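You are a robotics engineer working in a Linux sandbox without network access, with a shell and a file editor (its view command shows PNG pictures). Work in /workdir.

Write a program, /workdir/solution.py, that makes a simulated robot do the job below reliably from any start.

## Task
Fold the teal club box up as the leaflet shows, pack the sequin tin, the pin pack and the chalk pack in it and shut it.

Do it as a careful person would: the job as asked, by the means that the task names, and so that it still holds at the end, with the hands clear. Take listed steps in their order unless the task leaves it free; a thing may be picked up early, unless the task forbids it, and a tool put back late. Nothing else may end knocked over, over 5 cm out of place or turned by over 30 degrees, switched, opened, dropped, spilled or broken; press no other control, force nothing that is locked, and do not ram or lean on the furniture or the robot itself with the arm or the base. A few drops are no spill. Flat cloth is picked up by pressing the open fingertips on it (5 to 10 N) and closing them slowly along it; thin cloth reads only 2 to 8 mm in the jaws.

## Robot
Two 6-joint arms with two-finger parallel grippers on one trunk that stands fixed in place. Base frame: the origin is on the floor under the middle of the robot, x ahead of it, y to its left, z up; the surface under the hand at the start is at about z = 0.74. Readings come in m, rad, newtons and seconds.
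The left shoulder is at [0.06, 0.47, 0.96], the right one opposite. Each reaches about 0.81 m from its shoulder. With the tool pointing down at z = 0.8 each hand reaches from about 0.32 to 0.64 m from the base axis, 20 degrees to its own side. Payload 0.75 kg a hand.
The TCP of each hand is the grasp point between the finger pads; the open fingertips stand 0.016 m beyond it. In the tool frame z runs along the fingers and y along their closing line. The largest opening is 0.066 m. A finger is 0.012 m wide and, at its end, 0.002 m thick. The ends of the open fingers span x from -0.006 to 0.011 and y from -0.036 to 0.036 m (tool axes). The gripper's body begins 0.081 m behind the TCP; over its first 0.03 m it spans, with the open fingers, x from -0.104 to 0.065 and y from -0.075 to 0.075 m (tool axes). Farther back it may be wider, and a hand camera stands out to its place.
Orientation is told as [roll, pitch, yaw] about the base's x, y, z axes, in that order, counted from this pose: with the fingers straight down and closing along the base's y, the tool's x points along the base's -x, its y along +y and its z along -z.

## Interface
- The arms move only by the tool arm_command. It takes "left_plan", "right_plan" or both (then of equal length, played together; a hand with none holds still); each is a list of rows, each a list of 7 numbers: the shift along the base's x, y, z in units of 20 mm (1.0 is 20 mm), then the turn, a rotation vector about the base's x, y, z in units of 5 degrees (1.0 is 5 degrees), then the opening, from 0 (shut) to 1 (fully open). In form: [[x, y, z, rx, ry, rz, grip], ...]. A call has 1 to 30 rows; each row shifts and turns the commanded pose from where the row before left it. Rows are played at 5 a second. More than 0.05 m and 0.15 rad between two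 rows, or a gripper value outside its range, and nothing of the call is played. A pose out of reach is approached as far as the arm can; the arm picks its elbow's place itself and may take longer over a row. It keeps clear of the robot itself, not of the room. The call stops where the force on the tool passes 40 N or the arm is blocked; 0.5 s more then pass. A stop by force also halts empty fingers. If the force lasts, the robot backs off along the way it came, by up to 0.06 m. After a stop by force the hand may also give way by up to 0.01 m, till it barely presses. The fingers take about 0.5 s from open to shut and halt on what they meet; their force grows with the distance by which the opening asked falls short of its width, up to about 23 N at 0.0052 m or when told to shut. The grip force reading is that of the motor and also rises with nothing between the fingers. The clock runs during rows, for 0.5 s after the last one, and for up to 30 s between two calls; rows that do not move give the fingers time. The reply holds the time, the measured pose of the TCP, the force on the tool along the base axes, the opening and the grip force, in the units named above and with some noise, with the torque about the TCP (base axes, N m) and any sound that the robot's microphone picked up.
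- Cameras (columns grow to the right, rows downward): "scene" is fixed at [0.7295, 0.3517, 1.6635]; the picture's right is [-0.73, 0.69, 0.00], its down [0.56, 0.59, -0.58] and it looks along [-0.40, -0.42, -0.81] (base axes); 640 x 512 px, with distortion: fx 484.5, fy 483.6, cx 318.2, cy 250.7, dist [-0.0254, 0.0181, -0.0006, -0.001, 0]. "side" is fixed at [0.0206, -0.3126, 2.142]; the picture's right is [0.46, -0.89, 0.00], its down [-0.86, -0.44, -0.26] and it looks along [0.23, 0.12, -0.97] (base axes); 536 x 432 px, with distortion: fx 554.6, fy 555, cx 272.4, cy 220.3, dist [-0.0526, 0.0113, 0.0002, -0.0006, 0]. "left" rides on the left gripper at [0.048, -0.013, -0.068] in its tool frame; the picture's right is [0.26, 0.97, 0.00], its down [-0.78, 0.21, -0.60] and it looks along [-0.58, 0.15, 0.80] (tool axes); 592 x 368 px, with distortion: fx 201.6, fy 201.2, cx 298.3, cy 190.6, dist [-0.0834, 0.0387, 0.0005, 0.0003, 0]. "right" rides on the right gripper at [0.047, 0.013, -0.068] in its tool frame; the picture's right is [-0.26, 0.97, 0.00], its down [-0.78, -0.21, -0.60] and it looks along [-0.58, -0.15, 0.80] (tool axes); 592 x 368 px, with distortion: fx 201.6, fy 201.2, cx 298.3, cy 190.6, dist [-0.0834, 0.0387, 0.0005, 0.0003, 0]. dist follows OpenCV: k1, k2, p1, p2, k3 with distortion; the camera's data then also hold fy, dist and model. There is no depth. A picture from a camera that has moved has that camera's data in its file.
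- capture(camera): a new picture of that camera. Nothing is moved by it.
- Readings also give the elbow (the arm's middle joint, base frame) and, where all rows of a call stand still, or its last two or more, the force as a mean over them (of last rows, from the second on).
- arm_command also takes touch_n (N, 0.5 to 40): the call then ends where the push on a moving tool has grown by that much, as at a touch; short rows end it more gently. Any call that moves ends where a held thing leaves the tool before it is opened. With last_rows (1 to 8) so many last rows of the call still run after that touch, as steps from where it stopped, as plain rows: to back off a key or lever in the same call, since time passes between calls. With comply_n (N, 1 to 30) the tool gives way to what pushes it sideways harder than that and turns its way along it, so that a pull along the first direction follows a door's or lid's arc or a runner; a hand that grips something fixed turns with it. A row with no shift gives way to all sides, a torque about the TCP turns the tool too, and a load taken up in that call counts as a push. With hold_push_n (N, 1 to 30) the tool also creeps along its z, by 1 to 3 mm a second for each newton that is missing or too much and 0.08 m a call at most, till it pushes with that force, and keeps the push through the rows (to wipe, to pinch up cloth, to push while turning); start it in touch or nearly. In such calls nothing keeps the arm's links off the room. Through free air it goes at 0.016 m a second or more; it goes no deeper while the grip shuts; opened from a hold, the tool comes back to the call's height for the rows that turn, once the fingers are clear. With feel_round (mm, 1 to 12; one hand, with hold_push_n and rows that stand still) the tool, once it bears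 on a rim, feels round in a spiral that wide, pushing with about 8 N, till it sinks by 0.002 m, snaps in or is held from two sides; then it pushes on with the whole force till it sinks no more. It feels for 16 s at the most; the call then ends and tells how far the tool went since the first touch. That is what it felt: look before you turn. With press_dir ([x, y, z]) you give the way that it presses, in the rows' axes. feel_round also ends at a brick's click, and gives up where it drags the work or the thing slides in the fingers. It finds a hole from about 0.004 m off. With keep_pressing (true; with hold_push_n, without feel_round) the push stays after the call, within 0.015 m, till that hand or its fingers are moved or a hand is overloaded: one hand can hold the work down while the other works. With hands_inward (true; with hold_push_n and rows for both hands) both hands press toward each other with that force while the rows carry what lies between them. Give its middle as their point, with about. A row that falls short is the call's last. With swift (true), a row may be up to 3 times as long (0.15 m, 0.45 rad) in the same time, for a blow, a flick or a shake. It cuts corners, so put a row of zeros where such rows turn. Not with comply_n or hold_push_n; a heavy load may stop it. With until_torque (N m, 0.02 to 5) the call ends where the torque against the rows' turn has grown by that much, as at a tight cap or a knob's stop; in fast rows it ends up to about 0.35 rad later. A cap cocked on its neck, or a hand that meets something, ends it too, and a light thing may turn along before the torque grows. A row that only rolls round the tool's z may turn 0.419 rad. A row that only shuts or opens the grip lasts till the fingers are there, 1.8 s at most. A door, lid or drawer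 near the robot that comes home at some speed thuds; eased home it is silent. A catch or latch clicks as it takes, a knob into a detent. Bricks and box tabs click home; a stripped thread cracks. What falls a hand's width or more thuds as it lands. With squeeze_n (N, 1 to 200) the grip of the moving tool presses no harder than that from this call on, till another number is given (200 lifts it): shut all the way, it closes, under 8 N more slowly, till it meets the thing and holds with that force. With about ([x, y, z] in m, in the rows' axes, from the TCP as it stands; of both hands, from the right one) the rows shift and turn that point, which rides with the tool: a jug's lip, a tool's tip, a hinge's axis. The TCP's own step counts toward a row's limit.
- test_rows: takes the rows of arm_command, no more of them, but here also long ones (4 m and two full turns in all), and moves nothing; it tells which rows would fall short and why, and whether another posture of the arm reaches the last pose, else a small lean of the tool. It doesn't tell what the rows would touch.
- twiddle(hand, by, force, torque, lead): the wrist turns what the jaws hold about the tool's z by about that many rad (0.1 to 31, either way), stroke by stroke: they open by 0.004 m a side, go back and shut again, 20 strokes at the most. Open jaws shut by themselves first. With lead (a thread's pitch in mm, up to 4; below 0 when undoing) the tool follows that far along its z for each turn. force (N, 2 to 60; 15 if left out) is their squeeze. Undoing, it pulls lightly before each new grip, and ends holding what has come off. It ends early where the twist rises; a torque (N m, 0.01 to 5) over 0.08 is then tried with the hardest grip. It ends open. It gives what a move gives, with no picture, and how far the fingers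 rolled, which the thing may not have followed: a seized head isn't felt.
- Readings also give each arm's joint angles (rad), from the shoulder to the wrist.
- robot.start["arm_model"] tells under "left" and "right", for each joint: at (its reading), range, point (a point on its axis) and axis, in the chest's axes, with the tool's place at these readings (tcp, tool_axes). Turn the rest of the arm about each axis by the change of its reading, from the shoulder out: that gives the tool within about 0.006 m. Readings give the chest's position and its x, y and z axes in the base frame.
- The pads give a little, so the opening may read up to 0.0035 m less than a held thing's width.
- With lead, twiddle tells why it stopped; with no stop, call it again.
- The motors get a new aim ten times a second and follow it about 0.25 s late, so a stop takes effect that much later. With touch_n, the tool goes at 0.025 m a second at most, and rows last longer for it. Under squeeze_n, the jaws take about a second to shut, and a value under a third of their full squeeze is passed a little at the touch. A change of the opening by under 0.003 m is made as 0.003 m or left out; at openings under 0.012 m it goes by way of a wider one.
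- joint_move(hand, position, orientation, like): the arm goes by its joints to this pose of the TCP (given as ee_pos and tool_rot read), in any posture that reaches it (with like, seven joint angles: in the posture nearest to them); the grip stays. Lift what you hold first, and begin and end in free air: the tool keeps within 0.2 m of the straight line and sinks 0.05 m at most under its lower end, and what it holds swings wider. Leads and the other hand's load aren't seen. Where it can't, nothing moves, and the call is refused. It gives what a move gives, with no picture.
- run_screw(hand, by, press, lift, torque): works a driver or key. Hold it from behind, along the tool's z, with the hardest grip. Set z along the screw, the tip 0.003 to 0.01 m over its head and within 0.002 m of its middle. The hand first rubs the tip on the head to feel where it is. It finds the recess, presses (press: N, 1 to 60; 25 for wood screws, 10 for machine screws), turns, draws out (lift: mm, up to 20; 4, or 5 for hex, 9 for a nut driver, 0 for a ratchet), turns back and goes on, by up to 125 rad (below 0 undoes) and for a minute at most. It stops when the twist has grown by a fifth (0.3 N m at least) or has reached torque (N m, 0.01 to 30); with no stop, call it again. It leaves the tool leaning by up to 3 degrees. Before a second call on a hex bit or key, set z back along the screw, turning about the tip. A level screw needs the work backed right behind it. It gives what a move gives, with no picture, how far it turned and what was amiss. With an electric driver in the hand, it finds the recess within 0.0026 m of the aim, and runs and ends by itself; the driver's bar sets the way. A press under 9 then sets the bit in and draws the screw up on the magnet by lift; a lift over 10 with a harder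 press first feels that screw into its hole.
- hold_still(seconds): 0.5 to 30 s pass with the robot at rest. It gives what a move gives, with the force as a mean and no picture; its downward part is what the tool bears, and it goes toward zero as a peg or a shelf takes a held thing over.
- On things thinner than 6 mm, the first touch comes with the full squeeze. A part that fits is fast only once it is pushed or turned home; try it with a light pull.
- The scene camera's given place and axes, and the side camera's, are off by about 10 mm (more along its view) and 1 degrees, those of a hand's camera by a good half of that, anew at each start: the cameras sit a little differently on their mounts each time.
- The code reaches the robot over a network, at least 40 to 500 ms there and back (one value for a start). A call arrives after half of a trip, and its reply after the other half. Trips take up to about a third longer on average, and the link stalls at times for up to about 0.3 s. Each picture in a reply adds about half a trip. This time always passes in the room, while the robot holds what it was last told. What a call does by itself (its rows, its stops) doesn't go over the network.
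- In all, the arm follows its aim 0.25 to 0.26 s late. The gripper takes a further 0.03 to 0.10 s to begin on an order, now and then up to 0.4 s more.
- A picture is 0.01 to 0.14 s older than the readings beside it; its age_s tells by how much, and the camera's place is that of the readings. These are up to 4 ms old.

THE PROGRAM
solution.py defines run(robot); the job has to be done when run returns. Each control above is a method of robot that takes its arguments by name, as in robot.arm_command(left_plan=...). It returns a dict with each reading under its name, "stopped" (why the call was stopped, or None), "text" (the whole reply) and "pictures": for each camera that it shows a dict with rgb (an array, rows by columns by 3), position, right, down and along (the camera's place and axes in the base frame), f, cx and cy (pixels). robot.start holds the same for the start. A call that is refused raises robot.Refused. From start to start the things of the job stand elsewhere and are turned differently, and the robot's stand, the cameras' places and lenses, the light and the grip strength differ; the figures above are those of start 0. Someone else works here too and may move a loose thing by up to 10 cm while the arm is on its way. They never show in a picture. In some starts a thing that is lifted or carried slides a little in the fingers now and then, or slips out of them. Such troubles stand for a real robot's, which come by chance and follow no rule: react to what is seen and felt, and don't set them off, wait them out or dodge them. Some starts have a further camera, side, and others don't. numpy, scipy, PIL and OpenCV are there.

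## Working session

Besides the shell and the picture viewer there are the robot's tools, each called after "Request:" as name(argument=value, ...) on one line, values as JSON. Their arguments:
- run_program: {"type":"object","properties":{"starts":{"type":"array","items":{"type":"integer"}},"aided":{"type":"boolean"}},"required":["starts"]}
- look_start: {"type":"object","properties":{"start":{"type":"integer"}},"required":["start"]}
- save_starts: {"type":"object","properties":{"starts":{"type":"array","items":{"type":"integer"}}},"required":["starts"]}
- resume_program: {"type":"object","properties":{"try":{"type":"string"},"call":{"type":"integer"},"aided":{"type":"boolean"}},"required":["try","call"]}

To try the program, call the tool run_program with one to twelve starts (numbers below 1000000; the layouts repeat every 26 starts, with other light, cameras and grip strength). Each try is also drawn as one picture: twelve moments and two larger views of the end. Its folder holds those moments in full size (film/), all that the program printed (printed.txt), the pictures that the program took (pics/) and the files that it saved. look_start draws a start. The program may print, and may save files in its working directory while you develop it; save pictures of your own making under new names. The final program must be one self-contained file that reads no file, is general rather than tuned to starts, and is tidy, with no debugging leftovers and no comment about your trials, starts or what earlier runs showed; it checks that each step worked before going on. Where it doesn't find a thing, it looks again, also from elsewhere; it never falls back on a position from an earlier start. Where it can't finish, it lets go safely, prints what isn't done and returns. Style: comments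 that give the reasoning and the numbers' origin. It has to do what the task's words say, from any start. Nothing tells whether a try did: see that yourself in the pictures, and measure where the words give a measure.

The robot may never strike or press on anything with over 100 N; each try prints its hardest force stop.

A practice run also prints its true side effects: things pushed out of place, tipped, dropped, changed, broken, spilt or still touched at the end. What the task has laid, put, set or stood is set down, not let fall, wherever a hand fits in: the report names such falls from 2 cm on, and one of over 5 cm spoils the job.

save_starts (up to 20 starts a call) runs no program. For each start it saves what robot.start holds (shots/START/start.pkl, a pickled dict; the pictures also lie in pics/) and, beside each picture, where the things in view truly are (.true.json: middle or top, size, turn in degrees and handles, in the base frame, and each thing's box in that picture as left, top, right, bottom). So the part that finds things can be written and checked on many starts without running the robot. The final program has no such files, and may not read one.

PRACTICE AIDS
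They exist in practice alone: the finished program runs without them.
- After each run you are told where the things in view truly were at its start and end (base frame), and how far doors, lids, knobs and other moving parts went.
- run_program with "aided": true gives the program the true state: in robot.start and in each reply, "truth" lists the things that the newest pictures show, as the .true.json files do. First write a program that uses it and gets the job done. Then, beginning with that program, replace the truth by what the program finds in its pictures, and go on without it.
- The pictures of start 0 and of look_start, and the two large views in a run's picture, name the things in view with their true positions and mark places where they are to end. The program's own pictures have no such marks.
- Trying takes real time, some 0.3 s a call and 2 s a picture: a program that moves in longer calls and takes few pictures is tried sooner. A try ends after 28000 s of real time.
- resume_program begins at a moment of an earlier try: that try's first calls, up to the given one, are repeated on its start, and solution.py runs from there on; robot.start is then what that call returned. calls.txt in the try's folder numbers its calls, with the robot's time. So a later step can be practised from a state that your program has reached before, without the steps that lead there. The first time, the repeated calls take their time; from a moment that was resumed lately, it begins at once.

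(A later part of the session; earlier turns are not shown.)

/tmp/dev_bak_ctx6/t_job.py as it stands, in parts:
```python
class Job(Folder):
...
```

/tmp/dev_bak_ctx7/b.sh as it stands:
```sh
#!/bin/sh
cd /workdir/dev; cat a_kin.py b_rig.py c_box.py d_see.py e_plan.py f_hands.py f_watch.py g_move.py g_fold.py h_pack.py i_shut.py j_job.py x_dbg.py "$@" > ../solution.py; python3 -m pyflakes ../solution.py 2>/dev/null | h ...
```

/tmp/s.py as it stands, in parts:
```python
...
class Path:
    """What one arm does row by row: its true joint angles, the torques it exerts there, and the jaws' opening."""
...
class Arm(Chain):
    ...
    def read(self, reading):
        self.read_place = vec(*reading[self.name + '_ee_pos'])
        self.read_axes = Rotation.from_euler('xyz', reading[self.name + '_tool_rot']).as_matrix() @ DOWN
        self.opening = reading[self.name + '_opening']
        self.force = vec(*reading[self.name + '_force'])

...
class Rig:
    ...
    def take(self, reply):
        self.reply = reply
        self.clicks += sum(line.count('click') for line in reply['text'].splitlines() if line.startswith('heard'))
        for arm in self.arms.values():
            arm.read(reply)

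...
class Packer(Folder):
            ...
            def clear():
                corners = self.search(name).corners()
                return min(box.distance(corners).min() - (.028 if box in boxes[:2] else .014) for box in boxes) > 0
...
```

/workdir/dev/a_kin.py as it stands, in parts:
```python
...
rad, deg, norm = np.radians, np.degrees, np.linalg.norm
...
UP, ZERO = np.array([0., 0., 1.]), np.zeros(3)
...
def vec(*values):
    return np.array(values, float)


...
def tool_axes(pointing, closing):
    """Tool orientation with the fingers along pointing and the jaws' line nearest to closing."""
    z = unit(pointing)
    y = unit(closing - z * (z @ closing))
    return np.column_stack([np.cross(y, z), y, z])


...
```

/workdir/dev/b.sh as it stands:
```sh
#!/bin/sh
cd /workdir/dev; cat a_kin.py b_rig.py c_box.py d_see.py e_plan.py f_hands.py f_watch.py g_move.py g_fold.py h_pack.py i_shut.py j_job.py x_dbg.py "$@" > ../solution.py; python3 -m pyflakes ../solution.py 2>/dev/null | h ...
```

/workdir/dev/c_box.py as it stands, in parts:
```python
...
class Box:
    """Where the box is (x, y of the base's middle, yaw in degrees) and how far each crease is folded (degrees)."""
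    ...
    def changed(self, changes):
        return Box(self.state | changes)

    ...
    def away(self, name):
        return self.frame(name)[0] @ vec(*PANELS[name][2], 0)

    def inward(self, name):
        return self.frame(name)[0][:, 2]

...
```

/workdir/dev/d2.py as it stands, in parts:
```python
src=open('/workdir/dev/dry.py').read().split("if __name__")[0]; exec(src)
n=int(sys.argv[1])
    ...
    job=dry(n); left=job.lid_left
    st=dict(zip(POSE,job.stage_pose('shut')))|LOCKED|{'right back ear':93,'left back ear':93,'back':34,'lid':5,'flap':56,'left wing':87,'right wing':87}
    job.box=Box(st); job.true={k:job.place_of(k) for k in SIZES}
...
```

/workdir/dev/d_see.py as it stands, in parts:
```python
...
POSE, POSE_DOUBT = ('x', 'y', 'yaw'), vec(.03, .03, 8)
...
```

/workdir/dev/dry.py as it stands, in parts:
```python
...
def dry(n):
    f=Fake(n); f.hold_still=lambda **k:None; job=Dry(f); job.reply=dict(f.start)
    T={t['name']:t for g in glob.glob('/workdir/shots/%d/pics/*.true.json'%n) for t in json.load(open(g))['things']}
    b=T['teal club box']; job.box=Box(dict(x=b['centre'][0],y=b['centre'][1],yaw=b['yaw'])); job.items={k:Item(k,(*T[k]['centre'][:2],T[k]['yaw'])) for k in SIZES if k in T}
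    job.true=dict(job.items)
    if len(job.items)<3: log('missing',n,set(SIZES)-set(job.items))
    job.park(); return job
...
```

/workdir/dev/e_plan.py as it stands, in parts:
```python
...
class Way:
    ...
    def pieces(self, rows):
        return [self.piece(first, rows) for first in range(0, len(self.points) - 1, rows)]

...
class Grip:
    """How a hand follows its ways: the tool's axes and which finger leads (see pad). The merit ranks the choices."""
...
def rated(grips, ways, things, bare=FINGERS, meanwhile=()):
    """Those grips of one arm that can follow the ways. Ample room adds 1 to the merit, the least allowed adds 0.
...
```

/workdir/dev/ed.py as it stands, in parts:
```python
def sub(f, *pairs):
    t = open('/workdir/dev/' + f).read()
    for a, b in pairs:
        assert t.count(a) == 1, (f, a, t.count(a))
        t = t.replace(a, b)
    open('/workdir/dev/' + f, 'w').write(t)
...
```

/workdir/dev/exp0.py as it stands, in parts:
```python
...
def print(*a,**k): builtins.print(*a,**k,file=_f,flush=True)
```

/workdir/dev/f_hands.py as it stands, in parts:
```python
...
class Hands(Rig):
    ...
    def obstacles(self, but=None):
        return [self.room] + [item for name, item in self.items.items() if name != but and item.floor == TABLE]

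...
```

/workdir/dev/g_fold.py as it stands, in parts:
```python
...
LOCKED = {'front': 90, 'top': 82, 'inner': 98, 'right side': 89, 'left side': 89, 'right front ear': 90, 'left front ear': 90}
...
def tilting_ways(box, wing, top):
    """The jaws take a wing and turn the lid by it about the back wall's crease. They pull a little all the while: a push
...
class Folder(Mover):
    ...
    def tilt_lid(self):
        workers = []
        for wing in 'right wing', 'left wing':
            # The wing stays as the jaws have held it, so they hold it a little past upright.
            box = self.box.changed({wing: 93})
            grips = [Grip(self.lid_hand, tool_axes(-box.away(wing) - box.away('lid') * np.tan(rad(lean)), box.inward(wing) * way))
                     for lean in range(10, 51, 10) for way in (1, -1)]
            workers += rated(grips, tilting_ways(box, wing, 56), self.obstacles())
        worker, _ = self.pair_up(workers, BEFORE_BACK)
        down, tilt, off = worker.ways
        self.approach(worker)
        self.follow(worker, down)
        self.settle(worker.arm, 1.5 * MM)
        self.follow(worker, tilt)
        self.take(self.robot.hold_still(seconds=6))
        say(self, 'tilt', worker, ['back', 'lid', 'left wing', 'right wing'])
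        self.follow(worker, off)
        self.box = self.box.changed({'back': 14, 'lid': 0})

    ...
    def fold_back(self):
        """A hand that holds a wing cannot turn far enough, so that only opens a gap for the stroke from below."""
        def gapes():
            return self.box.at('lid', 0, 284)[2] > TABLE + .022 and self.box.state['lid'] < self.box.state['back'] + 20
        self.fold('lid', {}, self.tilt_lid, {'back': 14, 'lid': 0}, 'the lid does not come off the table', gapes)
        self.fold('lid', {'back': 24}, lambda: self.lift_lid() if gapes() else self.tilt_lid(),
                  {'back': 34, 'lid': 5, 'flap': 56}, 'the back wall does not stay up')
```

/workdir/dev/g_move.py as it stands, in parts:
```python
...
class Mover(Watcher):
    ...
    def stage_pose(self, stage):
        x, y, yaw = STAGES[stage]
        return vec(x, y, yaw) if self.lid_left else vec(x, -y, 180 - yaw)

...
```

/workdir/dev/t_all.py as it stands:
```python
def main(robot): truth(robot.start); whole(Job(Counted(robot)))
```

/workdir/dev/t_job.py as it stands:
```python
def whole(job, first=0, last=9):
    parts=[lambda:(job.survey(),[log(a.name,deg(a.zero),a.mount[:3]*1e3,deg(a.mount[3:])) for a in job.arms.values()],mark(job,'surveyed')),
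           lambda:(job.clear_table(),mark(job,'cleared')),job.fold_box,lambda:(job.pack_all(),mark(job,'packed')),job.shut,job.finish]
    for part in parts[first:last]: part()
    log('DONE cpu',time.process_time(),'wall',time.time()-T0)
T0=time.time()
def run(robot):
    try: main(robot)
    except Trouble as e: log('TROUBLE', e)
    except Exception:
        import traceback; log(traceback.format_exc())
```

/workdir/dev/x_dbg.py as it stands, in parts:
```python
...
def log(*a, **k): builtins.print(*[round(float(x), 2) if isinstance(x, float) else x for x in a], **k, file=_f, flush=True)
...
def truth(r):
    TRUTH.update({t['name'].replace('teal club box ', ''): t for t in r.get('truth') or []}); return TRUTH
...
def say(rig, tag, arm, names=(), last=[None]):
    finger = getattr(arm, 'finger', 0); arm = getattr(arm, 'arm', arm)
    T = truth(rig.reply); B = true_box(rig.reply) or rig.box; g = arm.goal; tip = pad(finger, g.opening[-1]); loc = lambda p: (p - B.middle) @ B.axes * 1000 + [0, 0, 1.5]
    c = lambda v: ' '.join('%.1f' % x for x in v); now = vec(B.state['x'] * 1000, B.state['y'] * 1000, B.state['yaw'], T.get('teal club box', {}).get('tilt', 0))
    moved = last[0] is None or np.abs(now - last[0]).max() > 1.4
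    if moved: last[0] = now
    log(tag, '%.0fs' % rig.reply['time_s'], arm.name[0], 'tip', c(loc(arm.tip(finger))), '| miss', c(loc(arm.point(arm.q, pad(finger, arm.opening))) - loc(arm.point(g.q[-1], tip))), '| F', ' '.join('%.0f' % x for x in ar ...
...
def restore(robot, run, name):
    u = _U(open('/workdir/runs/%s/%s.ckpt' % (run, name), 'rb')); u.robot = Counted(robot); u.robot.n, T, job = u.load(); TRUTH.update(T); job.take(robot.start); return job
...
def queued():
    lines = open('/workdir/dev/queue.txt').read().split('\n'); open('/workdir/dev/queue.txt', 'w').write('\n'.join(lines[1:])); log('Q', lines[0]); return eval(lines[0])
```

```bash
cd /workdir/dev; cat dry.py; cat c_box.py
```

```text
exec(open('/workdir/dev/off.py').read())
import json,glob
def say(*a,**k): pass
def mark(job,name): log('===',name,'cpu',time.process_time(),'rows',job.nrows)
class Dry(Job):
    nrows=0
    def put(self,arm,q,o): arm.read_place,arm.read_axes=arm.pose(q); arm.opening=o; arm.force=ZERO
    def play(self,paths,**o):
        for a,p in paths.items(): a.rows(p); self.put(a,p.q[-1],p.opening[-1])
        self.nrows+=max(map(len,paths.values()))+4; return True
    def jaws(self,arm,opening,**o):
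        if 'squeeze_n' in o and not opening: self.w=min(self.items.values(),key=lambda i:norm(i.middle-arm.tip())).size[1]
        arm.opening=opening or getattr(self,'w',0); arm.goal=Path(arm.goal.q,opening); self.nrows+=6
    def take(self,r): pass
    def follow(self,grip,way,shift=ZERO):
        m=Job.follow(self,grip,way,shift)
        if getattr(self,'pinching',0): grip.arm.opening=3*CARD
        return m
    def pinch_front(self,ways):
        self.pinching=1
        try: return Job.pinch_front(self,ways)
        finally: self.pinching=0
    def press_front(self,top,clicks): Job.press_front(self,top,clicks); self.clicks+=2
    def view(self,c): self.nrows+=5
    def face(self,arm,points,*a):
        p=Job.face(self,arm,points,*a)
        if os.environ.get('V'): log('view',arm.name,(p-self.box.middle)*1e3,arm.read_axes[:,2]*10,arm.read_axes[:,0]*10)
        return p
    def look(self,expected={},arms=None):
        arms = arms or sorted(self.arms.values(), key=lambda arm: norm(arm.tip() - self.box.middle)); self.let_go(*arms); P=[]
        self.box=self.box.changed(expected)
        for a in arms: P.append(self.face(a,np.concatenate([self.box.corners(n) for n in PANELS]),P))
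        log('box',self.box.pose*[1e3,1e3,1],expected)
    def confirm(self,arm): pass
    def notice(self,views): self.items.update(self.true)
    def set_down(self,grip,goal,anyhow=False): self.true[goal.name]=goal; log('place',grip.arm.name,goal.name,goal.pose*[1e3,1e3,1]); Job.set_down(self,grip,goal,anyhow)
    def search(self,name): self.items[name]=self.true[name]; return self.items[name]
    def bare(self,spots,item): return spots[:,1]<.365
def dry(n):
    f=Fake(n); f.hold_still=lambda **k:None; job=Dry(f); job.reply=dict(f.start)
    T={t['name']:t for g in glob.glob('/workdir/shots/%d/pics/*.true.json'%n) for t in json.load(open(g))['things']}
    b=T['teal club box']; job.box=Box(dict(x=b['centre'][0],y=b['centre'][1],yaw=b['yaw'])); job.items={k:Item(k,(*T[k]['centre'][:2],T[k]['yaw'])) for k in SIZES if k in T}
    job.true=dict(job.items)
    if len(job.items)<3: log('missing',n,set(SIZES)-set(job.items))
    job.park(); return job
if __name__=='__main__':
    for n in map(int,sys.argv[1:]):
        log('START',n); job=dry(n)
        try: job.clear_table(); mark(job,'cleared'); job.fold_box(); job.pack_all(); mark(job,'packed'); job.shut(); mark(job,'shut')
        except (Trouble,KeyError) as e: log('TROUBLE',repr(e))


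# ---------------------------------------------------------------- the box

CARD = 3 * MM


def mirrored(outline):
    return [(-x, y) for x, y in outline[::-1]]


def symmetric(half):
    return half + mirrored(half)


# The flat blank in mm, measured from pictures: x to its right, y toward the lid, the origin in the base's middle.
# Each panel has its parent, a point on its crease, the direction away from the crease, and its outline.
PANELS = {
    'base': (None, (0, 0), (0, 1), symmetric([(86.5, -81.6), (86.5, 81.6)])),
    'front': ('base', (0, -81.6), (0, -1), symmetric([(85, -129.6), (85, -81.6)])),
    'top': ('front', (0, -129.6), (0, -1), symmetric([(83, -136.4), (83, -129.6)])),
    'inner': ('top', (0, -136.4), (0, -1), symmetric([(30, -182.5), (32, -185), (63, -185), (65, -182.5),
                                                      (81.5, -182.5), (81.5, -136.4)])),
    'back': ('base', (0, 81.6), (0, 1), symmetric([(85, 81.6), (85, 129.6)])),
    'lid': ('back', (0, 129.6), (0, 1), symmetric([(82, 129.6), (82, 282.5)])),
    'flap': ('lid', (0, 282.5), (0, 1), symmetric([(77, 282.5), (65, 322)])),
    'right side': ('base', (86.5, 0), (1, 0), [(86.5, -78.3), (134.5, -78.3), (134.5, 78.3), (86.5, 78.3)]),
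    'right front ear': ('right side', (88.5, -78.3), (0, -1),
                        [(88.5, -78.3), (88.5, -137), (122.5, -137), (133, -118), (133, -78.3)]),
    'right back ear': ('right side', (88.5, 78.3), (0, 1),
                       [(88.5, 78.3), (133, 78.3), (133, 113), (122.5, 132), (88.5, 132)]),
    'right wing': ('lid', (82, 0), (1, 0),
                   [(82, 132.5), (91, 140), (101, 150), (112, 162), (121, 177), (121, 261), (82, 276.5)]),
}
PANELS.update({name.replace('right', 'left'): (parent.replace('right', 'left'), (-crease[0], crease[1]),
                                               (-away[0], away[1]), mirrored(outline))
               for name, (parent, crease, away, outline) in PANELS.items() if 'right' in name})
OUTLINES = {name: np.array(panel[3]) * MM for name, panel in PANELS.items()}
RANGES = {name: (-64, 124) if 'ear' in name else (0, 108 if name == 'inner' else 96) for name in PANELS}
HULLS = {name: (sides[:, :2], -sides[:, 2]) for name, outline in OUTLINES.items() for sides in [ConvexHull(outline).equations]}


class Box:
    """Where the box is (x, y of the base's middle, yaw in degrees) and how far each crease is folded (degrees)."""

    def __init__(self, state):
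        self.state = {name: 0. for name in PANELS} | state
        self.axes = about(2, rad(self.state['yaw']))
        self.middle = vec(self.state['x'], self.state['y'], TABLE + CARD / 2)
        self.pose = vec(*self.middle[:2], self.state['yaw'])
        self.frames = {'base': (self.axes, self.middle)}

    def changed(self, changes):
        return Box(self.state | changes)

    def change_to(self, pose):
        change = pose - self.pose
        return vec(*change[:2], (change[2] + 180) % 360 - 180)

    def frame(self, name):
        """Rotation and shift that take a panel from its place in the flat blank to the base frame."""
        if name not in self.frames:
            parent, crease, away, _ = PANELS[name]
            axes, shift = self.frame(parent)
            fold = about(1, -away[0] * rad(self.state[name])) if away[0] else about(0, away[1] * rad(self.state[name]))
            crease = vec(*crease, 0) * MM
            self.frames[name] = axes @ fold, shift + axes @ (crease - fold @ crease)
        return self.frames[name]

    @cached_property
    def stacks(self):
        """All panels' rotations and all their shifts."""
        return [np.array(stack) for stack in zip(*map(self.frame, PANELS))]

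    def at(self, name, x, y, z=0):
        """The point of a panel at x, y of the flat blank, z off the card's middle toward its inner face (mm)."""
        axes, shift = self.frame(name)
        return shift + axes @ vec(x, y, z) * MM

    def away(self, name):
        return self.frame(name)[0] @ vec(*PANELS[name][2], 0)

    def inward(self, name):
        return self.frame(name)[0][:, 2]

    def corners(self, name):
        axes, shift = self.frame(name)
        return OUTLINES[name] @ axes[:, :2].T + shift

    def solids(self):
        return [np.r_[self.corners(name) + self.inward(name) * CARD / 2, self.corners(name) - self.inward(name) * CARD / 2]
                for name in PANELS]

    def depth(self, eye, points):
        """Where the rays from the eye first meet the card, as a share of their way to the points."""
        least = np.full(len(points), np.inf)
        for name, (normals, limits) in HULLS.items():
            axes, shift = self.frame(name)
            start, rays = (eye - shift) @ axes, (points - eye) @ axes
            for face in CARD / 2, -CARD / 2:
                share = (face - start[2]) / (rays[:, 2] + 1e-12)
                inside = ((start[:2] + rays[:, :2] * share[:, None]) @ normals.T < limits).all(1)
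                least = np.where(inside & (share > 0), np.minimum(least, share), least)
        return least

    @cached_property
    def top(self):
        return max(self.corners(name)[:, 2].max() for name in PANELS) + CARD / 2

    def distance(self, points, names=PANELS):
        """Distance from the points to the nearest panel, each taken as the rectangle round it."""
        least = np.inf
        for name in names:
            axes, shift = self.frame(name)
            local = (points - shift) @ axes
            inside = np.clip(local, [*OUTLINES[name].min(0), -CARD / 2], [*OUTLINES[name].max(0), CARD / 2])
            least = np.minimum(least, norm(local - inside, axis=-1))
        return least


# The things to pack, in the task's order, with their length, width and height in mm.
SIZES = {'sequin tin': (50, 50, 20), 'pin pack': (62, 42, 20), 'chalk pack': (70, 36, 19)}


class Item:
    """One of the things to pack, lying flat at a pose (x, y, yaw in degrees) on a floor of that height."""

    def __init__(self, name, pose, floor=TABLE):
        self.name, self.pose, self.floor = name, vec(*pose), floor
        self.size = vec(*SIZES[name]) * MM
        self.round = self.size[0] == self.size[1]
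        self.axes = about(2, rad(pose[2]))
        self.middle = vec(*pose[:2], floor + self.size[2] / 2)

    def corners(self):
        """Points round its lower rim, then the same round its upper rim."""
        ring = [level(angle)[:2] for angle in range(0, 360, 15)] if self.round else [(1, 1), (-1, 1), (-1, -1), (1, -1)]
        return np.array([(x, y, z) for z in (-1, 1) for x, y in ring]) * self.size / 2 @ self.axes.T + self.middle

    def top_rim(self):
        return np.split(self.corners(), 2)[1]

    def distance(self, points):
        x, y, z = np.moveaxis(np.abs((points - self.middle) @ self.axes), -1, 0)
        local = np.stack([np.hypot(x, y), 0 * y, z] if self.round else [x, y, z], -1)
        return norm(np.maximum(local - self.size / 2, 0), axis=-1)

    def offset(self, other):
        """How far another pose of it is from this one, at its worst corner."""
        turn = 0 if self.round else (other.pose[2] - self.pose[2] + 90) % 180 - 90
        return norm(other.middle - self.middle) + abs(rad(turn)) * self.size[0] / 2
```

```bash
cd /workdir/dev; cat off.py; cat > o_tilt.py <<'E'
exec(open('/workdir/dev/dry.py').read().split("if __name__")[0])
for n in (1,0):
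  job=dry(n)
  for dx,dy,dyaw in ((0,0,0),(.01,.01,4),(-.01,-.01,-4),(.01,-.015,-5),(-.015,.015,5)):
    p=job.stage_pose('lid')+[dx,dy,dyaw]
    job.box=Box(dict(zip(POSE,p))|LOCKED|{'right back ear':92,'left back ear':92,'flap':64,'right wing':92,'left wing':92}); job.items={}
    out=[]
    for top in (40,48,56):
      res=[]
      for wing in 'right wing','left wing':
        box=job.box.changed({wing:93})
        grips=[Grip(job.lid_hand, tool_axes(-box.away(wing) - box.away('lid') * np.tan(rad(lean)), box.inward(wing) * way)) for lean in range(-10, 61, 5) for way in (1, -1)]
        tags={id(g):(wing[0],l,w) for g,(l,w) in zip(grips,product(range(-10,61,5),(1,-1)))}
        res+=[(round(g.merit,2),*tags[id(g)]) for g in rated(grips,tilting_ways(box,wing,top),job.obstacles())]
      print(n,dx,dy,dyaw,top,sorted(res)[::-1][:5])
E
python3 o_tilt.py 2>&1 | sed 's/np.float64//g'
```

```text
import os,sys,pickle
os.chdir('/workdir/dev')
src=''.join(open(f).read() for f in os.environ.get('PARTS','a_kin.py b_rig.py c_box.py d_see.py e_plan.py f_hands.py f_watch.py g_move.py g_fold.py h_pack.py i_shut.py j_job.py x_dbg.py t_job.py').split())
exec(src.replace("_f = open('out.txt', 'w')","_f = sys.stdout"))
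class Fake:
    Refused=Exception
    def __init__(s,n=23): s.start=pickle.load(open('/workdir/shots/%d/start.pkl'%n,'rb'))
def load(run,name):
    u = _U(open('/workdir/runs/%s/%s.ckpt' % (run, name), 'rb')); u.robot = Counted(Fake()); u.robot.n, T, job = u.load(); TRUTH.update(T); return job
def desc(g):
    z=g.axes[:,2]; p=g.ways[0].points[-1]; q=g.path(g.ways[0]).q[-1]; away=deg(np.arctan2(*(p-g.arm.shoulder)[1::-1]))
    return '%s tilt %.0f head %.0f up_tool %s merit %.2f q %s'%(g.arm.name,deg(np.arccos(-z[2])),deg(np.arctan2(z[1],z[0]))-away,np.round(g.axes[2],2).tolist(),g.merit,deg(q))
def why(g,ways,bare=FINGERS):
    arm=g.arm
    for i,way in enumerate(ways):
        for box,point,opening,force,turn in way.samples():
            q=arm.postures(point,spin(turn)@g.axes,opening,g.finger); b=arm.balls(q,opening); d=np.where(bare,1,box.distance(b)-BALL_RADII); r=bench_gap(b)
            print(i,(point-box.middle)@box.axes*1000,'q',deg(q),'room %.2f'%joint_room(q),'box %.0f@%d'%(d.min()*1e3,d.argmin()),'room %.0f@%d'%(r.min()*1e3,r.argmin()))
1 0 0 0 40 [((1.0), 'l', 40, -1), ((1.0), 'l', 25, 1), ((1.0), 'l', 25, -1), ((0.99), 'l', 30, -1), ((0.97), 'l', 35, -1)]
1 0 0 0 48 [((1.0), 'l', 40, -1), ((0.97), 'l', 35, -1), ((0.89), 'l', 45, -1), ((0.45), 'l', 30, -1), ((0.42), 'l', 35, 1)]
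1 0 0 0 56 [((0.89), 'l', 45, -1), ((0.22), 'l', 50, -1)]
1 0.01 0.01 4 40 [((1.0), 'l', 25, 1), ((0.89), 'r', 45, 1), ((0.88), 'r', 40, 1), ((0.88), 'l', 25, -1), ((0.81), 'l', 40, -1)]
1 0.01 0.01 4 48 [((0.83), 'l', 40, -1), ((0.75), 'l', 35, -1), ((0.69), 'l', 45, -1), ((0.58), 'l', 30, -1), ((0.42), 'l', 35, 1)]
1 0.01 0.01 4 56 [((0.69), 'l', 45, -1), ((0.04), 'l', 50, -1)]
1 -0.01 -0.01 -4 40 [((1.0), 'l', 40, -1), ((1.0), 'l', 35, -1), ((1.0), 'l', 30, -1), ((1.0), 'l', 25, 1), ((1.0), 'l', 25, -1)]
1 -0.01 -0.01 -4 48 [((1.0), 'l', 40, -1), ((1.0), 'l', 35, -1), ((0.89), 'l', 45, -1), ((0.42), 'l', 35, 1), ((0.23), 'l', 30, -1)]
1 -0.01 -0.01 -4 56 [((0.89), 'l', 45, -1), ((0.22), 'l', 50, -1)]
1 0.01 -0.015 -5 40 [((1.0), 'l', 40, -1), ((1.0), 'l', 35, -1), ((1.0), 'l', 30, -1), ((0.89), 'l', 45, -1), ((0.81), 'l', 30, 1)]
1 0.01 -0.015 -5 48 [((1.0), 'l', 40, -1), ((0.89), 'l', 45, -1), ((0.45), 'l', 35, -1), ((0.22), 'l', 50, -1), ((0.06), 'l', 40, 1)]
1 0.01 -0.015 -5 56 [((0.22), 'l', 50, -1)]
1 -0.015 0.015 5 40 [((1.0), 'r', 40, 1), ((1.0), 'r', 35, 1), ((1.0), 'l', 20, 1), ((0.89), 'r', 45, 1), ((0.78), 'l', 25, 1)]
1 -0.015 0.015 5 48 [((0.89), 'r', 45, 1), ((0.56), 'l', 35, -1), ((0.55), 'l', 30, 1), ((0.53), 'l', 30, -1), ((0.49), 'l', 25, -1)]
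1 -0.015 0.015 5 56 [((0.42), 'l', 40, -1), ((0.05), 'l', 40, 1)]
0 0 0 0 40 [((1.0), 'r', 40, 1), ((1.0), 'r', 25, 1), ((1.0), 'r', 25, -1), ((0.99), 'r', 30, 1), ((0.97), 'r', 35, 1)]
0 0 0 0 48 [((1.0), 'r', 40, 1), ((0.97), 'r', 35, 1), ((0.89), 'r', 45, 1), ((0.45), 'r', 30, 1), ((0.42), 'r', 35, -1)]
0 0 0 0 56 [((0.89), 'r', 45, 1), ((0.22), 'r', 50, 1)]
0 0.01 0.01 4 40 [((1.0), 'r', 40, 1), ((1.0), 'r', 35, 1), ((1.0), 'r', 30, 1), ((0.89), 'r', 45, 1), ((0.89), 'r', 25, 1)]
0 0.01 0.01 4 48 [((1.0), 'r', 40, 1), ((0.89), 'r', 45, 1), ((0.76), 'r', 35, 1), ((0.42), 'r', 35, -1), ((0.22), 'r', 50, 1)]
0 0.01 0.01 4 56 [((0.22), 'r', 50, 1), ((0.03), 'r', 45, 1)]
0 -0.01 -0.01 -4 40 [((1.0), 'l', 40, -1), ((0.94), 'r', 20, -1), ((0.89), 'r', 25, -1), ((0.89), 'l', 45, -1), ((0.83), 'l', 35, -1)]
0 -0.01 -0.01 -4 48 [((0.69), 'r', 40, 1), ((0.65), 'r', 35, 1), ((0.65), 'r', 30, -1), ((0.63), 'r', 30, 1), ((0.47), 'l', 45, -1)]
0 -0.01 -0.01 -4 56 [((0.62), 'r', 40, 1), ((0.23), 'r', 45, 1), ((0.05), 'r', 40, -1)]
0 0.01 -0.015 -5 40 [((1.0), 'l', 40, -1), ((0.97), 'r', 25, -1), ((0.89), 'l', 45, -1), ((0.81), 'r', 25, 1), ((0.8), 'r', 20, 1)]
0 0.01 -0.015 -5 48 [((0.76), 'r', 40, 1), ((0.7), 'r', 30, 1), ((0.69), 'r', 35, 1), ((0.53), 'r', 30, -1), ((0.46), 'r', 45, 1)]
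0 0.01 -0.015 -5 56 [((0.46), 'r', 45, 1), ((0.06), 'r', 40, 1)]
0 -0.015 0.015 5 40 [((1.0), 'r', 40, 1), ((1.0), 'r', 35, 1), ((1.0), 'r', 30, 1), ((1.0), 'r', 25, 1), ((0.99), 'r', 25, -1)]
0 -0.015 0.015 5 48 [((1.0), 'r', 40, 1), ((1.0), 'r', 35, 1), ((0.89), 'r', 45, 1), ((0.42), 'r', 35, -1), ((0.22), 'r', 50, 1)]
0 -0.015 0.015 5 56 [((0.78), 'r', 45, 1), ((0.22), 'r', 50, 1)]
```

```bash
cd /workdir/dev; cat ed.py; python3 - <<'E'
exec(open('ed.py').read())
sub('g_fold.py',("""        for wing in 'right wing', 'left wing':
            # The wing stays as the jaws have held it, so they hold it a little past upright.
            box = self.box.changed({wing: 93})
            grips = [Grip(self.lid_hand, tool_axes(-box.away(wing) - box.away('lid') * np.tan(rad(lean)), box.inward(wing) * way))
                     for lean in range(10, 51, 10) for way in (1, -1)]
            workers += rated(grips, tilting_ways(box, wing, 56), self.obstacles())
""","""        for wing, top in product(('right wing', 'left wing'), (56, 48)):
            # The wing stays as the jaws have held it, so they hold it a little past upright.
            box = self.box.changed({wing: 93})
            grips = [Grip(self.lid_hand, tool_axes(-box.away(wing) - box.away('lid') * np.tan(rad(lean)), box.inward(wing) * way),
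                          0, (top - 56) * .08) for lean in range(25, 51, 5) for way in (1, -1)]
            workers += rated(grips, tilting_ways(box, wing, top), self.obstacles())
"""))
E
cat > t_back.py <<'E'
def main(robot):
    run, P = queued()
    job = restore(robot, run, "wings"); job.seen=job.box; job.doubted=None; job.holds.clear()
    for arm in job.arms.values(): arm.aim, arm.aim_doubt, arm.goal, arm.trim = (arm.read_place, arm.read_axes), vec(1, 1), Path(arm.q, arm.opening), np.zeros(6)
    def follow(grip, way, shift=ZERO):
        if len(way.points) < 20: return Job.follow(job, grip, way, shift)
        for p in way.pieces(5):
            m = Job.follow(job, grip, p, shift); job.take(job.robot.hold_still(seconds=.5)); truth(job.robot.capture(camera='scene')); say(job, 'r %.0f %.0f'%(p.boxes[-1].state['back'],p.boxes[-1].state['lid']), grip, ['back', 'lid', 'flap','left wing','right wing'])
        return m
    if P.get('trace'): job.follow = follow
    job.fold_back(); log('DONE')
E
echo "'078_start142', dict(trace=1)" > queue.txt; ./b.sh t_job.py t_back.py; grep -n "mark wings" ../runs/078_start142/out.txt
```

```text
def sub(f, *pairs):
    t = open('/workdir/dev/' + f).read()
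    for a, b in pairs:
        assert t.count(a) == 1, (f, a, t.count(a))
        t = t.replace(a, b)
    open('/workdir/dev/' + f, 'w').write(t)
def between(f, first, last, new):
    t = open('/workdir/dev/' + f).read(); i = t.index(first); j = t.index(last, i) if last else len(t)
    open('/workdir/dev/' + f, 'w').write(t[:i] + new + t[j:])
198:=== mark wings call 429 1088s
```

Request:
resume_program(try="078_start142", call=429, aided=true)

```text
start 142: the program ran to its end; ended at 1206 s after 87 calls; force stops 0; side effects: none; picture: runs/082_start142/film.png
truly, at the start (base frame, m): teal club box middle [0.361, -0.132, 0.741], turned 23.0 degrees; sequin tin middle [0.287, -0.431, 0.75], turned 0.0 degrees; teal club box inside top [0.36, -0.131, 0.743], turned 23.0 degrees; pin pack middle [0.585, -0.394, 0.75], turned 94.0 degrees; chalk pack middle [0.422, 0.32, 0.749], turned -76.0 degrees; teal club box right lid wing middle [0.372, 0.1, 0.741], turned to 0.0 degrees (shut 90.0, open 0.0); teal club box right back ear middle [0.422, 0.008, 0.741], turned to 0.0 degrees (shut 90.0, open 0.0); teal club box lid middle [0.281, 0.058, 0.741], turned to -0.0 degrees (shut 90.0, open 0.0); teal club box back wall middle [0.32, -0.035, 0.741], turned to -0.0 degrees (shut 90.0, open 0.0); teal club box lid flap middle [0.243, 0.146, 0.741], turned to 0.0 degrees (shut 90.0, open 0.0); teal club box left lid wing middle [0.187, 0.022, 0.741], turned to 0.0 degrees (shut 90.0, open 0.0); teal club box right side middle [0.463, -0.089, 0.741], turned to 0.0 degrees (shut 90.0, open 0.0); teal club box left back ear middle [0.218, -0.078, 0.741], turned to 0.0 degrees (shut 90.0, open 0.0); teal club box inner wall middle [0.423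, -0.28, 0.741], turned to -0.0 degrees (shut 90.0, open 0.0); teal club box wall top middle [0.413, -0.255, 0.741], turned to -0.0 degrees (shut 90.0, open 0.0); teal club box left front ear middle [0.301, -0.274, 0.741], turned to -0.0 degrees (shut 90.0, open 0.0)
truly, at the end (base frame, m): teal club box middle [0.424, -0.135, 0.741], turned 5.0 degrees; sequin tin middle [0.287, -0.431, 0.75], turned 0.0 degrees; teal club box inside top [0.423, -0.133, 0.743], turned 5.0 degrees; pin pack middle [0.585, -0.394, 0.75], turned 94.0 degrees; chalk pack middle [0.421, 0.337, 0.749], turned 179.0 degrees; teal club box lid flap middle [0.403, 0.121, 0.862], turned to 55.1 degrees (shut 90.0, open 0.0); teal club box right lid wing middle [0.49, 0.054, 0.821], turned to 90.8 degrees (shut 90.0, open 0.0); teal club box lid middle [0.408, 0.054, 0.803], turned to 3.6 degrees (shut 90.0, open 0.0); teal club box left lid wing middle [0.325, 0.041, 0.821], turned to 83.8 degrees (shut 90.0, open 0.0); teal club box left side middle [0.337, -0.142, 0.766], turned to 90.2 degrees (shut 90.0, open 0.0); teal club box left back ear middle [0.358, -0.062, 0.765], turned to 90.2 degrees (shut 90.0, open 0.0); teal club box left front ear middle [0.373, -0.218, 0.765], turned to 89.6 degrees (shut 90.0, open 0.0); teal club box wall top middle [0.43, -0.213, 0.79], turned to 80.0 degrees (shut 90.0, open 0.0); teal club box back wall middle [0.415, -0.032, 0.753], turned to 27.5 degrees (shut 90.0, open 0.0); teal club box right back ear middle [0.476, -0.053, 0.765], turned to 91.2 degrees (shut 90.0, open 0.0); teal club box inner wall middle [0.43, -0.209, 0.767], turned to 99.0 degrees (shut 90.0, open 0.0)
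truly, parts that move: teal club box right lid wing turns from 90 (shut) to 0 (open) degrees: 0 at the start, 0 to 156.4 on the way, 90.8 at the end; teal club box right back ear turns from 90 (shut) to 0 (open) degrees: 0 at the start, -75.7 to 161.4 on the way, 91.2 at the end; teal club box lid turns from 90 (shut) to 0 (open) degrees: -0 at the start, -1 to 19.2 on the way, 3.6 at the end; teal club box back wall turns from 90 (shut) to 0 (open) degrees: -0 at the start, -1.1 to 90.5 on the way, 27.5 at the end; teal club box lid flap turns from 90 (shut) to 0 (open) degrees: 0 at the start, 0 to 117.9 on the way, 55.1 at the end; teal club box left lid wing turns from 90 (shut) to 0 (open) degrees: 0 at the start, 0 to 144.6 on the way, 83.8 at the end; teal club box right side turns from 90 (shut) to 0 (open) degrees: 0 at the start, 0 to 160 on the way, 91.5 at the end; teal club box left back ear turns from 90 (shut) to 0 (open) degrees: 0 at the start, -73 to 156.8 on the way, 90.2 at the end
```

```bash
cd /workdir/dev; cat ../runs/082_start142/out.txt | cut -c1-220
```

```text
Q '078_start142', dict(trace=1)
pair 10 881 1.89 left 0.89 1.0 61.06
confirm 0 55
hold 1094s r tip -29.8 2.9 3.4 | miss -0.8 -0.9 0.4 | F -0 -1 22 |  | box 423.0 -135.2 4.8 0.0
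r 3 0 1107s l tip -85.2 207.9 24.2 | miss 1.6 0.7 1.4 | F -1 2 -2 | 0.0 0.1 67.8 92.5 90.8
r 18 0 1110s l tip -85.3 197.9 53.0 | miss 1.5 0.2 -0.3 | F 0 -3 -5 | 0.0 4.0 67.8 92.2 90.8
r 32 0 1112s l tip -84.8 181.3 79.3 | miss 1.8 0.5 -1.0 | F -1 1 -1 | 0.0 7.0 67.8 92.4 90.8
r 47 0 1115s l tip -84.4 157.9 101.6 | miss 1.7 0.2 -0.6 | F -3 6 -2 | 39.7 7.7 67.8 92.8 90.8
r 56 0 1117s l tip -84.1 141.0 111.3 | miss 2.0 -0.4 -0.9 | F -2 6 -3 | 49.5 6.6 67.8 92.8 90.8
tilt 1124s l tip -84.6 140.5 111.5 | miss 2.2 -0.7 -0.7 | F -2 4 -1 | 49.7 6.5 92.8 90.8
fit 530 628 {'left side': (35, 71)}
fit 527 631 {'left side': (35, 71)}
fit 528 631 {'left side': (35, 71)}
box c461 1135s q84 419 -132 4.8 (-5 3 0.2) front 90 top 83/80 inner 98 back 17 lid 0 flap 67 rs 92 rfe 90 rbe 91 rw 91 ls 90 lfe 88 lbe 90 lw 85
item seq 75 [ 284. -429.    0.] [-3.  2.  0.] 0
item pin 55 [ 582. -391.   94.] [-3.  3.  0.] 0
item cha 56 [416. 340.   2.] [  -5.    3. -177.] 0
pair 3 206 1.61 left 1.0 0.61 51.92
confirm 0 55
hold 1145s r tip -49.2 -18.2 3.7 | miss 0.3 -1.5 0.7 | F -1 -0 24 | 
r 17 0 1150s l tip -16.2 293.2 38.8 | miss -0.2 0.1 -0.4 | F -1 0 2 | 17.8 -1.0 67.8 83.8 90.8
r 17 0 1152s l tip -16.6 268.1 38.2 | miss -0.5 -0.0 -1.0 | F -2 1 0 | 17.8 -1.0 67.8 83.8 90.8
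r 23 4 1155s l tip -15.9 254.0 63.5 | miss 0.1 -0.7 2.5 | F 0 0 -2 | 17.8 -0.0 67.8 83.8 90.8
r 29 7 1158s l tip -16.1 234.0 97.3 | miss -0.1 -1.6 2.2 | F 1 -0 -2 | 17.8 2.9 67.8 83.8 90.8
r 38 12 1160s l tip -16.4 210.2 125.3 | miss -0.4 -0.7 1.3 | F 1 0 -2 | 17.8 5.6 67.8 83.8 90.8
r 50 13 1163s l tip -16.3 174.3 152.0 | miss -0.2 -0.6 -0.1 | F -2 2 -1 | 17.8 8.8 67.8 83.8 90.8
r 65 15 1166s l tip -16.3 129.9 169.7 | miss -0.2 0.2 -1.3 | F -1 2 0 | 17.8 9.1 67.8 83.8 90.8
r 80 16 1168s l tip -18.2 79.9 175.0 | miss -1.6 -1.4 -1.5 | F -2 3 1 | 85.6 9.1 67.8 83.8 90.8
r 92 17 1171s l tip -17.0 43.0 168.7 | miss -0.5 0.5 -2.5 | F -2 4 -0 | 90.5 19.0 67.8 83.8 90.8
back 1175s l tip -17.1 42.3 169.0 | miss -0.6 -0.2 -2.2 | F -2 5 0 | 90.5 19.2
r 74 15 1178s l tip -16.4 100.1 177.5 | miss 0.5 -0.8 1.5 | F 2 -3 -0 | 76.9 12.1 67.8 83.8 90.8
r 47 13 1181s l tip -16.8 169.0 155.6 | miss 0.1 -1.4 1.5 | F 2 -3 -1 | 76.9 8.8 67.8 83.8 90.8
r 35 11 1183s l tip -18.8 219.4 112.5 | miss -1.8 -1.5 -0.9 | F 0 -0 2 | 76.9 6.9 67.8 83.8 90.8
r 26 5 1186s l tip -17.5 266.6 76.6 | miss -0.4 -1.2 1.6 | F 1 -2 -1 | 76.9 4.3 63.7 83.8 90.8
r 26 5 1188s l tip -18.9 307.0 76.2 | miss -1.2 -0.9 1.2 | F 2 -2 -2 | 76.9 3.1 55.1 83.8 90.8
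fit 496 591 {'left wing': (37, 82)}
fit 504 613 {'left wing': (36, 82)}
fit 514 613 {'left wing': (41, 82)}
box c516 1205s q84 420 -135 5.2 (-4 0 0.6) back 30 lid 0/4 flap 51/55 rfe 84/90 lbe 84/90
DONE
```

```bash
cd /workdir/dev; sed -n 180,200p ../runs/078_start142/out.txt | cut -c1-200; cat i_shut.py; grep -h "lid wing turns" -r ../runs/081_start*/ 2>/dev/null | head -3; ls ../runs/081_start1040
```

```text
box c390 988s q94 418 -134 5.2 (-4 3 0.3) flap 68
item pin 60 [ 581. -393.   95.] [-4.  1.  1.] 0
pair 4 1003 0.37 left 0.73 0.8 18.22
confirm 2 54
hold 999s r tip -52.8 244.9 3.3 | miss -2.5 2.0 0.3 | F 1 2 22 | 
touch 1008s l tip 117.1 252.8 -0.6 | miss 1.5 -0.6 -0.5 | F 19 -1 -0 | 
lift 1012s l tip 105.9 252.7 27.9 | miss -3.0 -0.6 3.1 | F 12 3 7 | 
dwell 1027s l tip 51.2 252.0 13.8 | miss -7.1 -1.1 -2.3 | F 4 0 2 | 156.4
fit 486 529 {}
box c410 1040s q92 419 -133 5.5 (-3 3 0.5) rw 90
pair 10 2026 -1.02 left 0.95 0.05 16.33
confirm 0 34
hold 1049s r tip 39.7 218.3 3.7 | miss 0.2 -0.1 0.7 | F 0 -1 21 | 
touch 1057s l tip -125.0 255.2 0.0 | miss 2.0 3.9 0.1 | F -15 4 1 | 
lift 1061s l tip -120.6 255.1 20.3 | miss -2.8 3.8 -5.0 | F -16 5 3 | 
dwell 1076s l tip -64.8 253.4 18.1 | miss 2.2 1.4 1.4 | F -3 -0 2 | 144.3
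fit 506 622 {'base': (4, 28)}
box c429 1088s q81 419 -132 5.2 (-4 4 0.6) lw 86
=== mark wings call 429 1088s
pair 3 208 1.37 left 0.77 0.6 52.08
confirm 0 55


# ---------------------------------------------------------------- shutting

HALF_SHUT = 155     # degrees of the back wall's and the lid's creases together; the flap is then just over the front wall
SHUT = {'back': 89, 'lid': 93, 'flap': 86}


def lid_turn(box):
    return box.state['back'] + box.state['lid']


def closing_way(box):
    """The shut fingers push on the lid's outer face. The back wall turns first, till the back ears stop it; the push
    moves toward the hinge meanwhile, so that the wall is upright before the wings come down past those ears."""
    first, out, way = min(lid_turn(box), HALF_SHUT - 6), box.axes[:, 1], None
    for total in steps(first, HALF_SHUT, 3):
        back = np.interp(total, [first, max(118, first + 5)], [box.state['back'], 91])
        bent = box.changed({'back': back, 'lid': total - min(back, 90)})
        point = bent.at('lid', 0, 284 - np.interp(total, [22, 38, 50, 80, 118, 160], [12, 28, 30, 45, 85, 90]), -3.5)
        if not way:
            way = Way(box, point + out * .05 + UP * np.interp(total, [90, 150], [.01, .05])).to(point + out * .01, step=.01)
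        way.to(point, crease_force(bent, 'back' if back < 90 else 'lid', point), box=bent,
               turn=box.axes[:, 0] * rad(np.interp(total, [110, 180], [0, 5])))
    return way


def stopping_grips(arm, box, wall, things):
    """Grips whose open fingertips stand just off the front or the back wall, so that the box cannot slide that way."""
    sign, height = (1, 42) if wall == 'back' else (-1, 32)
    out, spot = box.axes[:, 1] * sign, box.at('base', 0, 85 * sign, height)
    way = Way(box, spot + out * .03 + UP * .06, FULL_OPENING).to(spot + out * .015).to(spot + out * .0045, step=.003).to(rows=2)
    return rated([Grip(arm, tool_axes(leaning(-out, tilt), box.axes[:, 0] * way_round), 0, -abs(tilt - 40) * .01)
                  for tilt in (20, 30, 40, 50) for way_round in (1, -1)], [way], things)


def tucking_ways(box):
    """The jaws straddle the lid's front corner, one fingertip on the lid and the leading one 28 mm down the flap.
    They take the lid over, push the flap in past upright, and lower it inside the front wall."""
    out, span = box.axes[:, 1], .052

    def straddling(gape, flap, back):
        bent = box.changed({'back': back, 'lid': 180 - back - gape, 'flap': flap})
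        point = bent.at('flap', 0, 310.5, -1.5)
        tilt = deg(np.arcsin((point - bent.at('lid', 0, 282.5, -1.5)) @ bent.inward('lid') / span)) - gape
        return bent, point, box.axes[:, 0] * rad(tilt - 15)

    gape, flap, back = 180 - lid_turn(box), box.state['flap'], box.state['back']
    bent, point, turn = straddling(gape, flap, back)
    point = point + bent.away('lid') * .006
    take = Way(box, point - out * .02 + UP * .06, span, turn=turn).to(point + UP * .012).to(point, step=.004)
    bent, point, turn = straddling(gape - 4, flap, back)
    take.to(point + bent.away('lid') * .004, -UP * 1.5, turn=turn, step=.004).to(rows=2)
    push = take.onward()
    for angles in np.linspace((gape - 4, flap, back), (20, 112, 87), 10):
        bent, point, turn = straddling(*angles)
        push.to(point, out * np.interp(angles[1] - flap, [0, 25], [1, 3]) - UP * 1.5, box=bent, turn=turn)
    lower = push.to(rows=2).onward()
    for gape in steps(20, 11.5, 1.5):
        bent, point, turn = straddling(gape, 112 - (20 - gape) * .7, 87)
        lower.to(point, (out - UP) * 2.5, box=bent, turn=turn)
    return [take, push, lower]


def pressing_way(box, grip):
    """For the fingertip on the lid, after the tuck: the hand turns about it, which lifts the other one out of the box,
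    and it presses the lid home."""
    last = grip.ways[-1]
    point = grip.arm.point(grip.path(last).q[-1], pad(-grip.finger, last.openings[-1]))
    way = Way(box, point, last.openings[-1], -UP * 2.5, last.turns[-1]).to(turn=box.axes[:, 0] * rad(-23), opening=.062, rows=8)
    way.to(vec(*point[:2], TABLE + .051), -UP * 6, step=.003).to(force=-UP * 13, rows=3).to(rows=3)
    return way.by(UP * .003, force=ZERO, rows=3).by(UP * .02, step=.004).by(UP * .06)


class Shutter(Packer):

    def set_stop(self, grip):
        self.approach(grip)
        self.follow(grip, grip.ways[0])
        self.holds[grip.arm] = None
        say(self, 'stop', grip)

    def close_lid(self):
        box, out, things = self.box, self.box.axes[:, 1], self.obstacles()
        sweep = closing_way(box)
        tuck = best(rated(pad_grips(self.front_hand, -out, 15), tucking_ways(sweep.boxes[-1])[:1], things), 'the flap')
        pushers = rated([Grip(self.lid_hand, tool_axes(leaning(-out, 50), box.axes[:, 0]) @ about(2, rad(roll)))
                         for roll in range(0, 360, 90)], [sweep], things)
        for grip in pushers:
            grip.merit += crowding(arm_gap(grip.swept[-1], tuck.swept))
        pusher, stop = best_pair(pushers, stopping_grips(self.front_hand, box, 'front', things))
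        self.set_stop(stop)
        self.approach(pusher)
        self.confirm(pusher.arm)
        for piece in sweep.pieces(12):
            self.follow(pusher, piece)
            say(self, 'sweep', pusher, ['back', 'lid', 'flap'])
            if norm(pusher.arm.force) > 18:
                raise Trouble('the lid jams')
        self.holds[pusher.arm], self.box = None, sweep.boxes[-1]
        self.follow(stop, stop.ways[0].onward().by(UP * .01 - out * .04).by(UP * .05 - out * .03))
        self.look({'back': 90, 'lid': 64, 'flap': box.state['flap']}, [stop.arm] * 2)

        box, out = self.box, self.box.axes[:, 1]
        if lid_turn(box) < HALF_SHUT - 14:
            raise Trouble('the lid has not come over')
        take, push, lower = ways = tucking_ways(box)
        tuck = best(rated(pad_grips(self.front_hand, -out, 15), ways, things), 'the flap')
        self.approach(tuck)
        self.follow(tuck, take)
        say(self, 'take', tuck)
        self.holds[tuck.arm] = None
        self.follow(pusher, sweep.onward().by((UP + out) * .02, force=ZERO).by(out * .07 + UP * .02))
        stop = best(stopping_grips(self.lid_hand, box, 'back', things), 'the back wall')
        self.set_stop(stop)
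        for way in push, lower:
            self.follow(tuck, way)
            say(self, 'tuck', tuck)
        self.follow(Grip(tuck.arm, tuck.axes, -tuck.finger), pressing_way(box, tuck))
        self.follow(stop, stop.ways[0].onward().by(out * .03).by(UP * .06))
        self.holds.clear()
        self.box = box.changed(SHUT)

    def press_lid(self):
        spot = self.box.at('lid', 0, 265, -1.5)
        way = Way(self.box, spot + UP * .06).to(spot + UP * .005).to(vec(*spot[:2], TABLE + .051), -UP * 6, step=.003)
        way.to(force=-UP * 16, rows=3).to(rows=3).by(UP * .003, force=ZERO, rows=3).by(UP * .06)
        grip = best([grip for arm in self.arms.values() for grip in rated(tip_grips(arm, spot, TILTS), [way], [])], 'the lid')
        self.approach(grip)
        self.confirm(grip.arm)
        self.follow(grip, way)

    def shut(self):
        def step():
            if lid_turn(self.box) > 167:
                return self.press_lid()
            if lid_turn(self.box) < 25:
                self.fold_back()
            self.bring(self.stage_pose('shut'))
            self.close_lid()
        self.until(lambda: lid_turn(self.box) > 176.5, step, SHUT, 'the lid does not stay shut', 5)
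calls.txt
film
film.png
pics
printed.txt
solution.py
```

```bash
cd /workdir/dev; python3 - <<'E'
exec(open('ed.py').read())
sub('g_fold.py',("            # The wing stays as the jaws have held it, so they hold it a little past upright.\n","            # The jaws hold the wing a little past upright, so as not to undo its crease.\n"))
E
./b.sh t_job.py t_all.py
```

```text
(no output)
```

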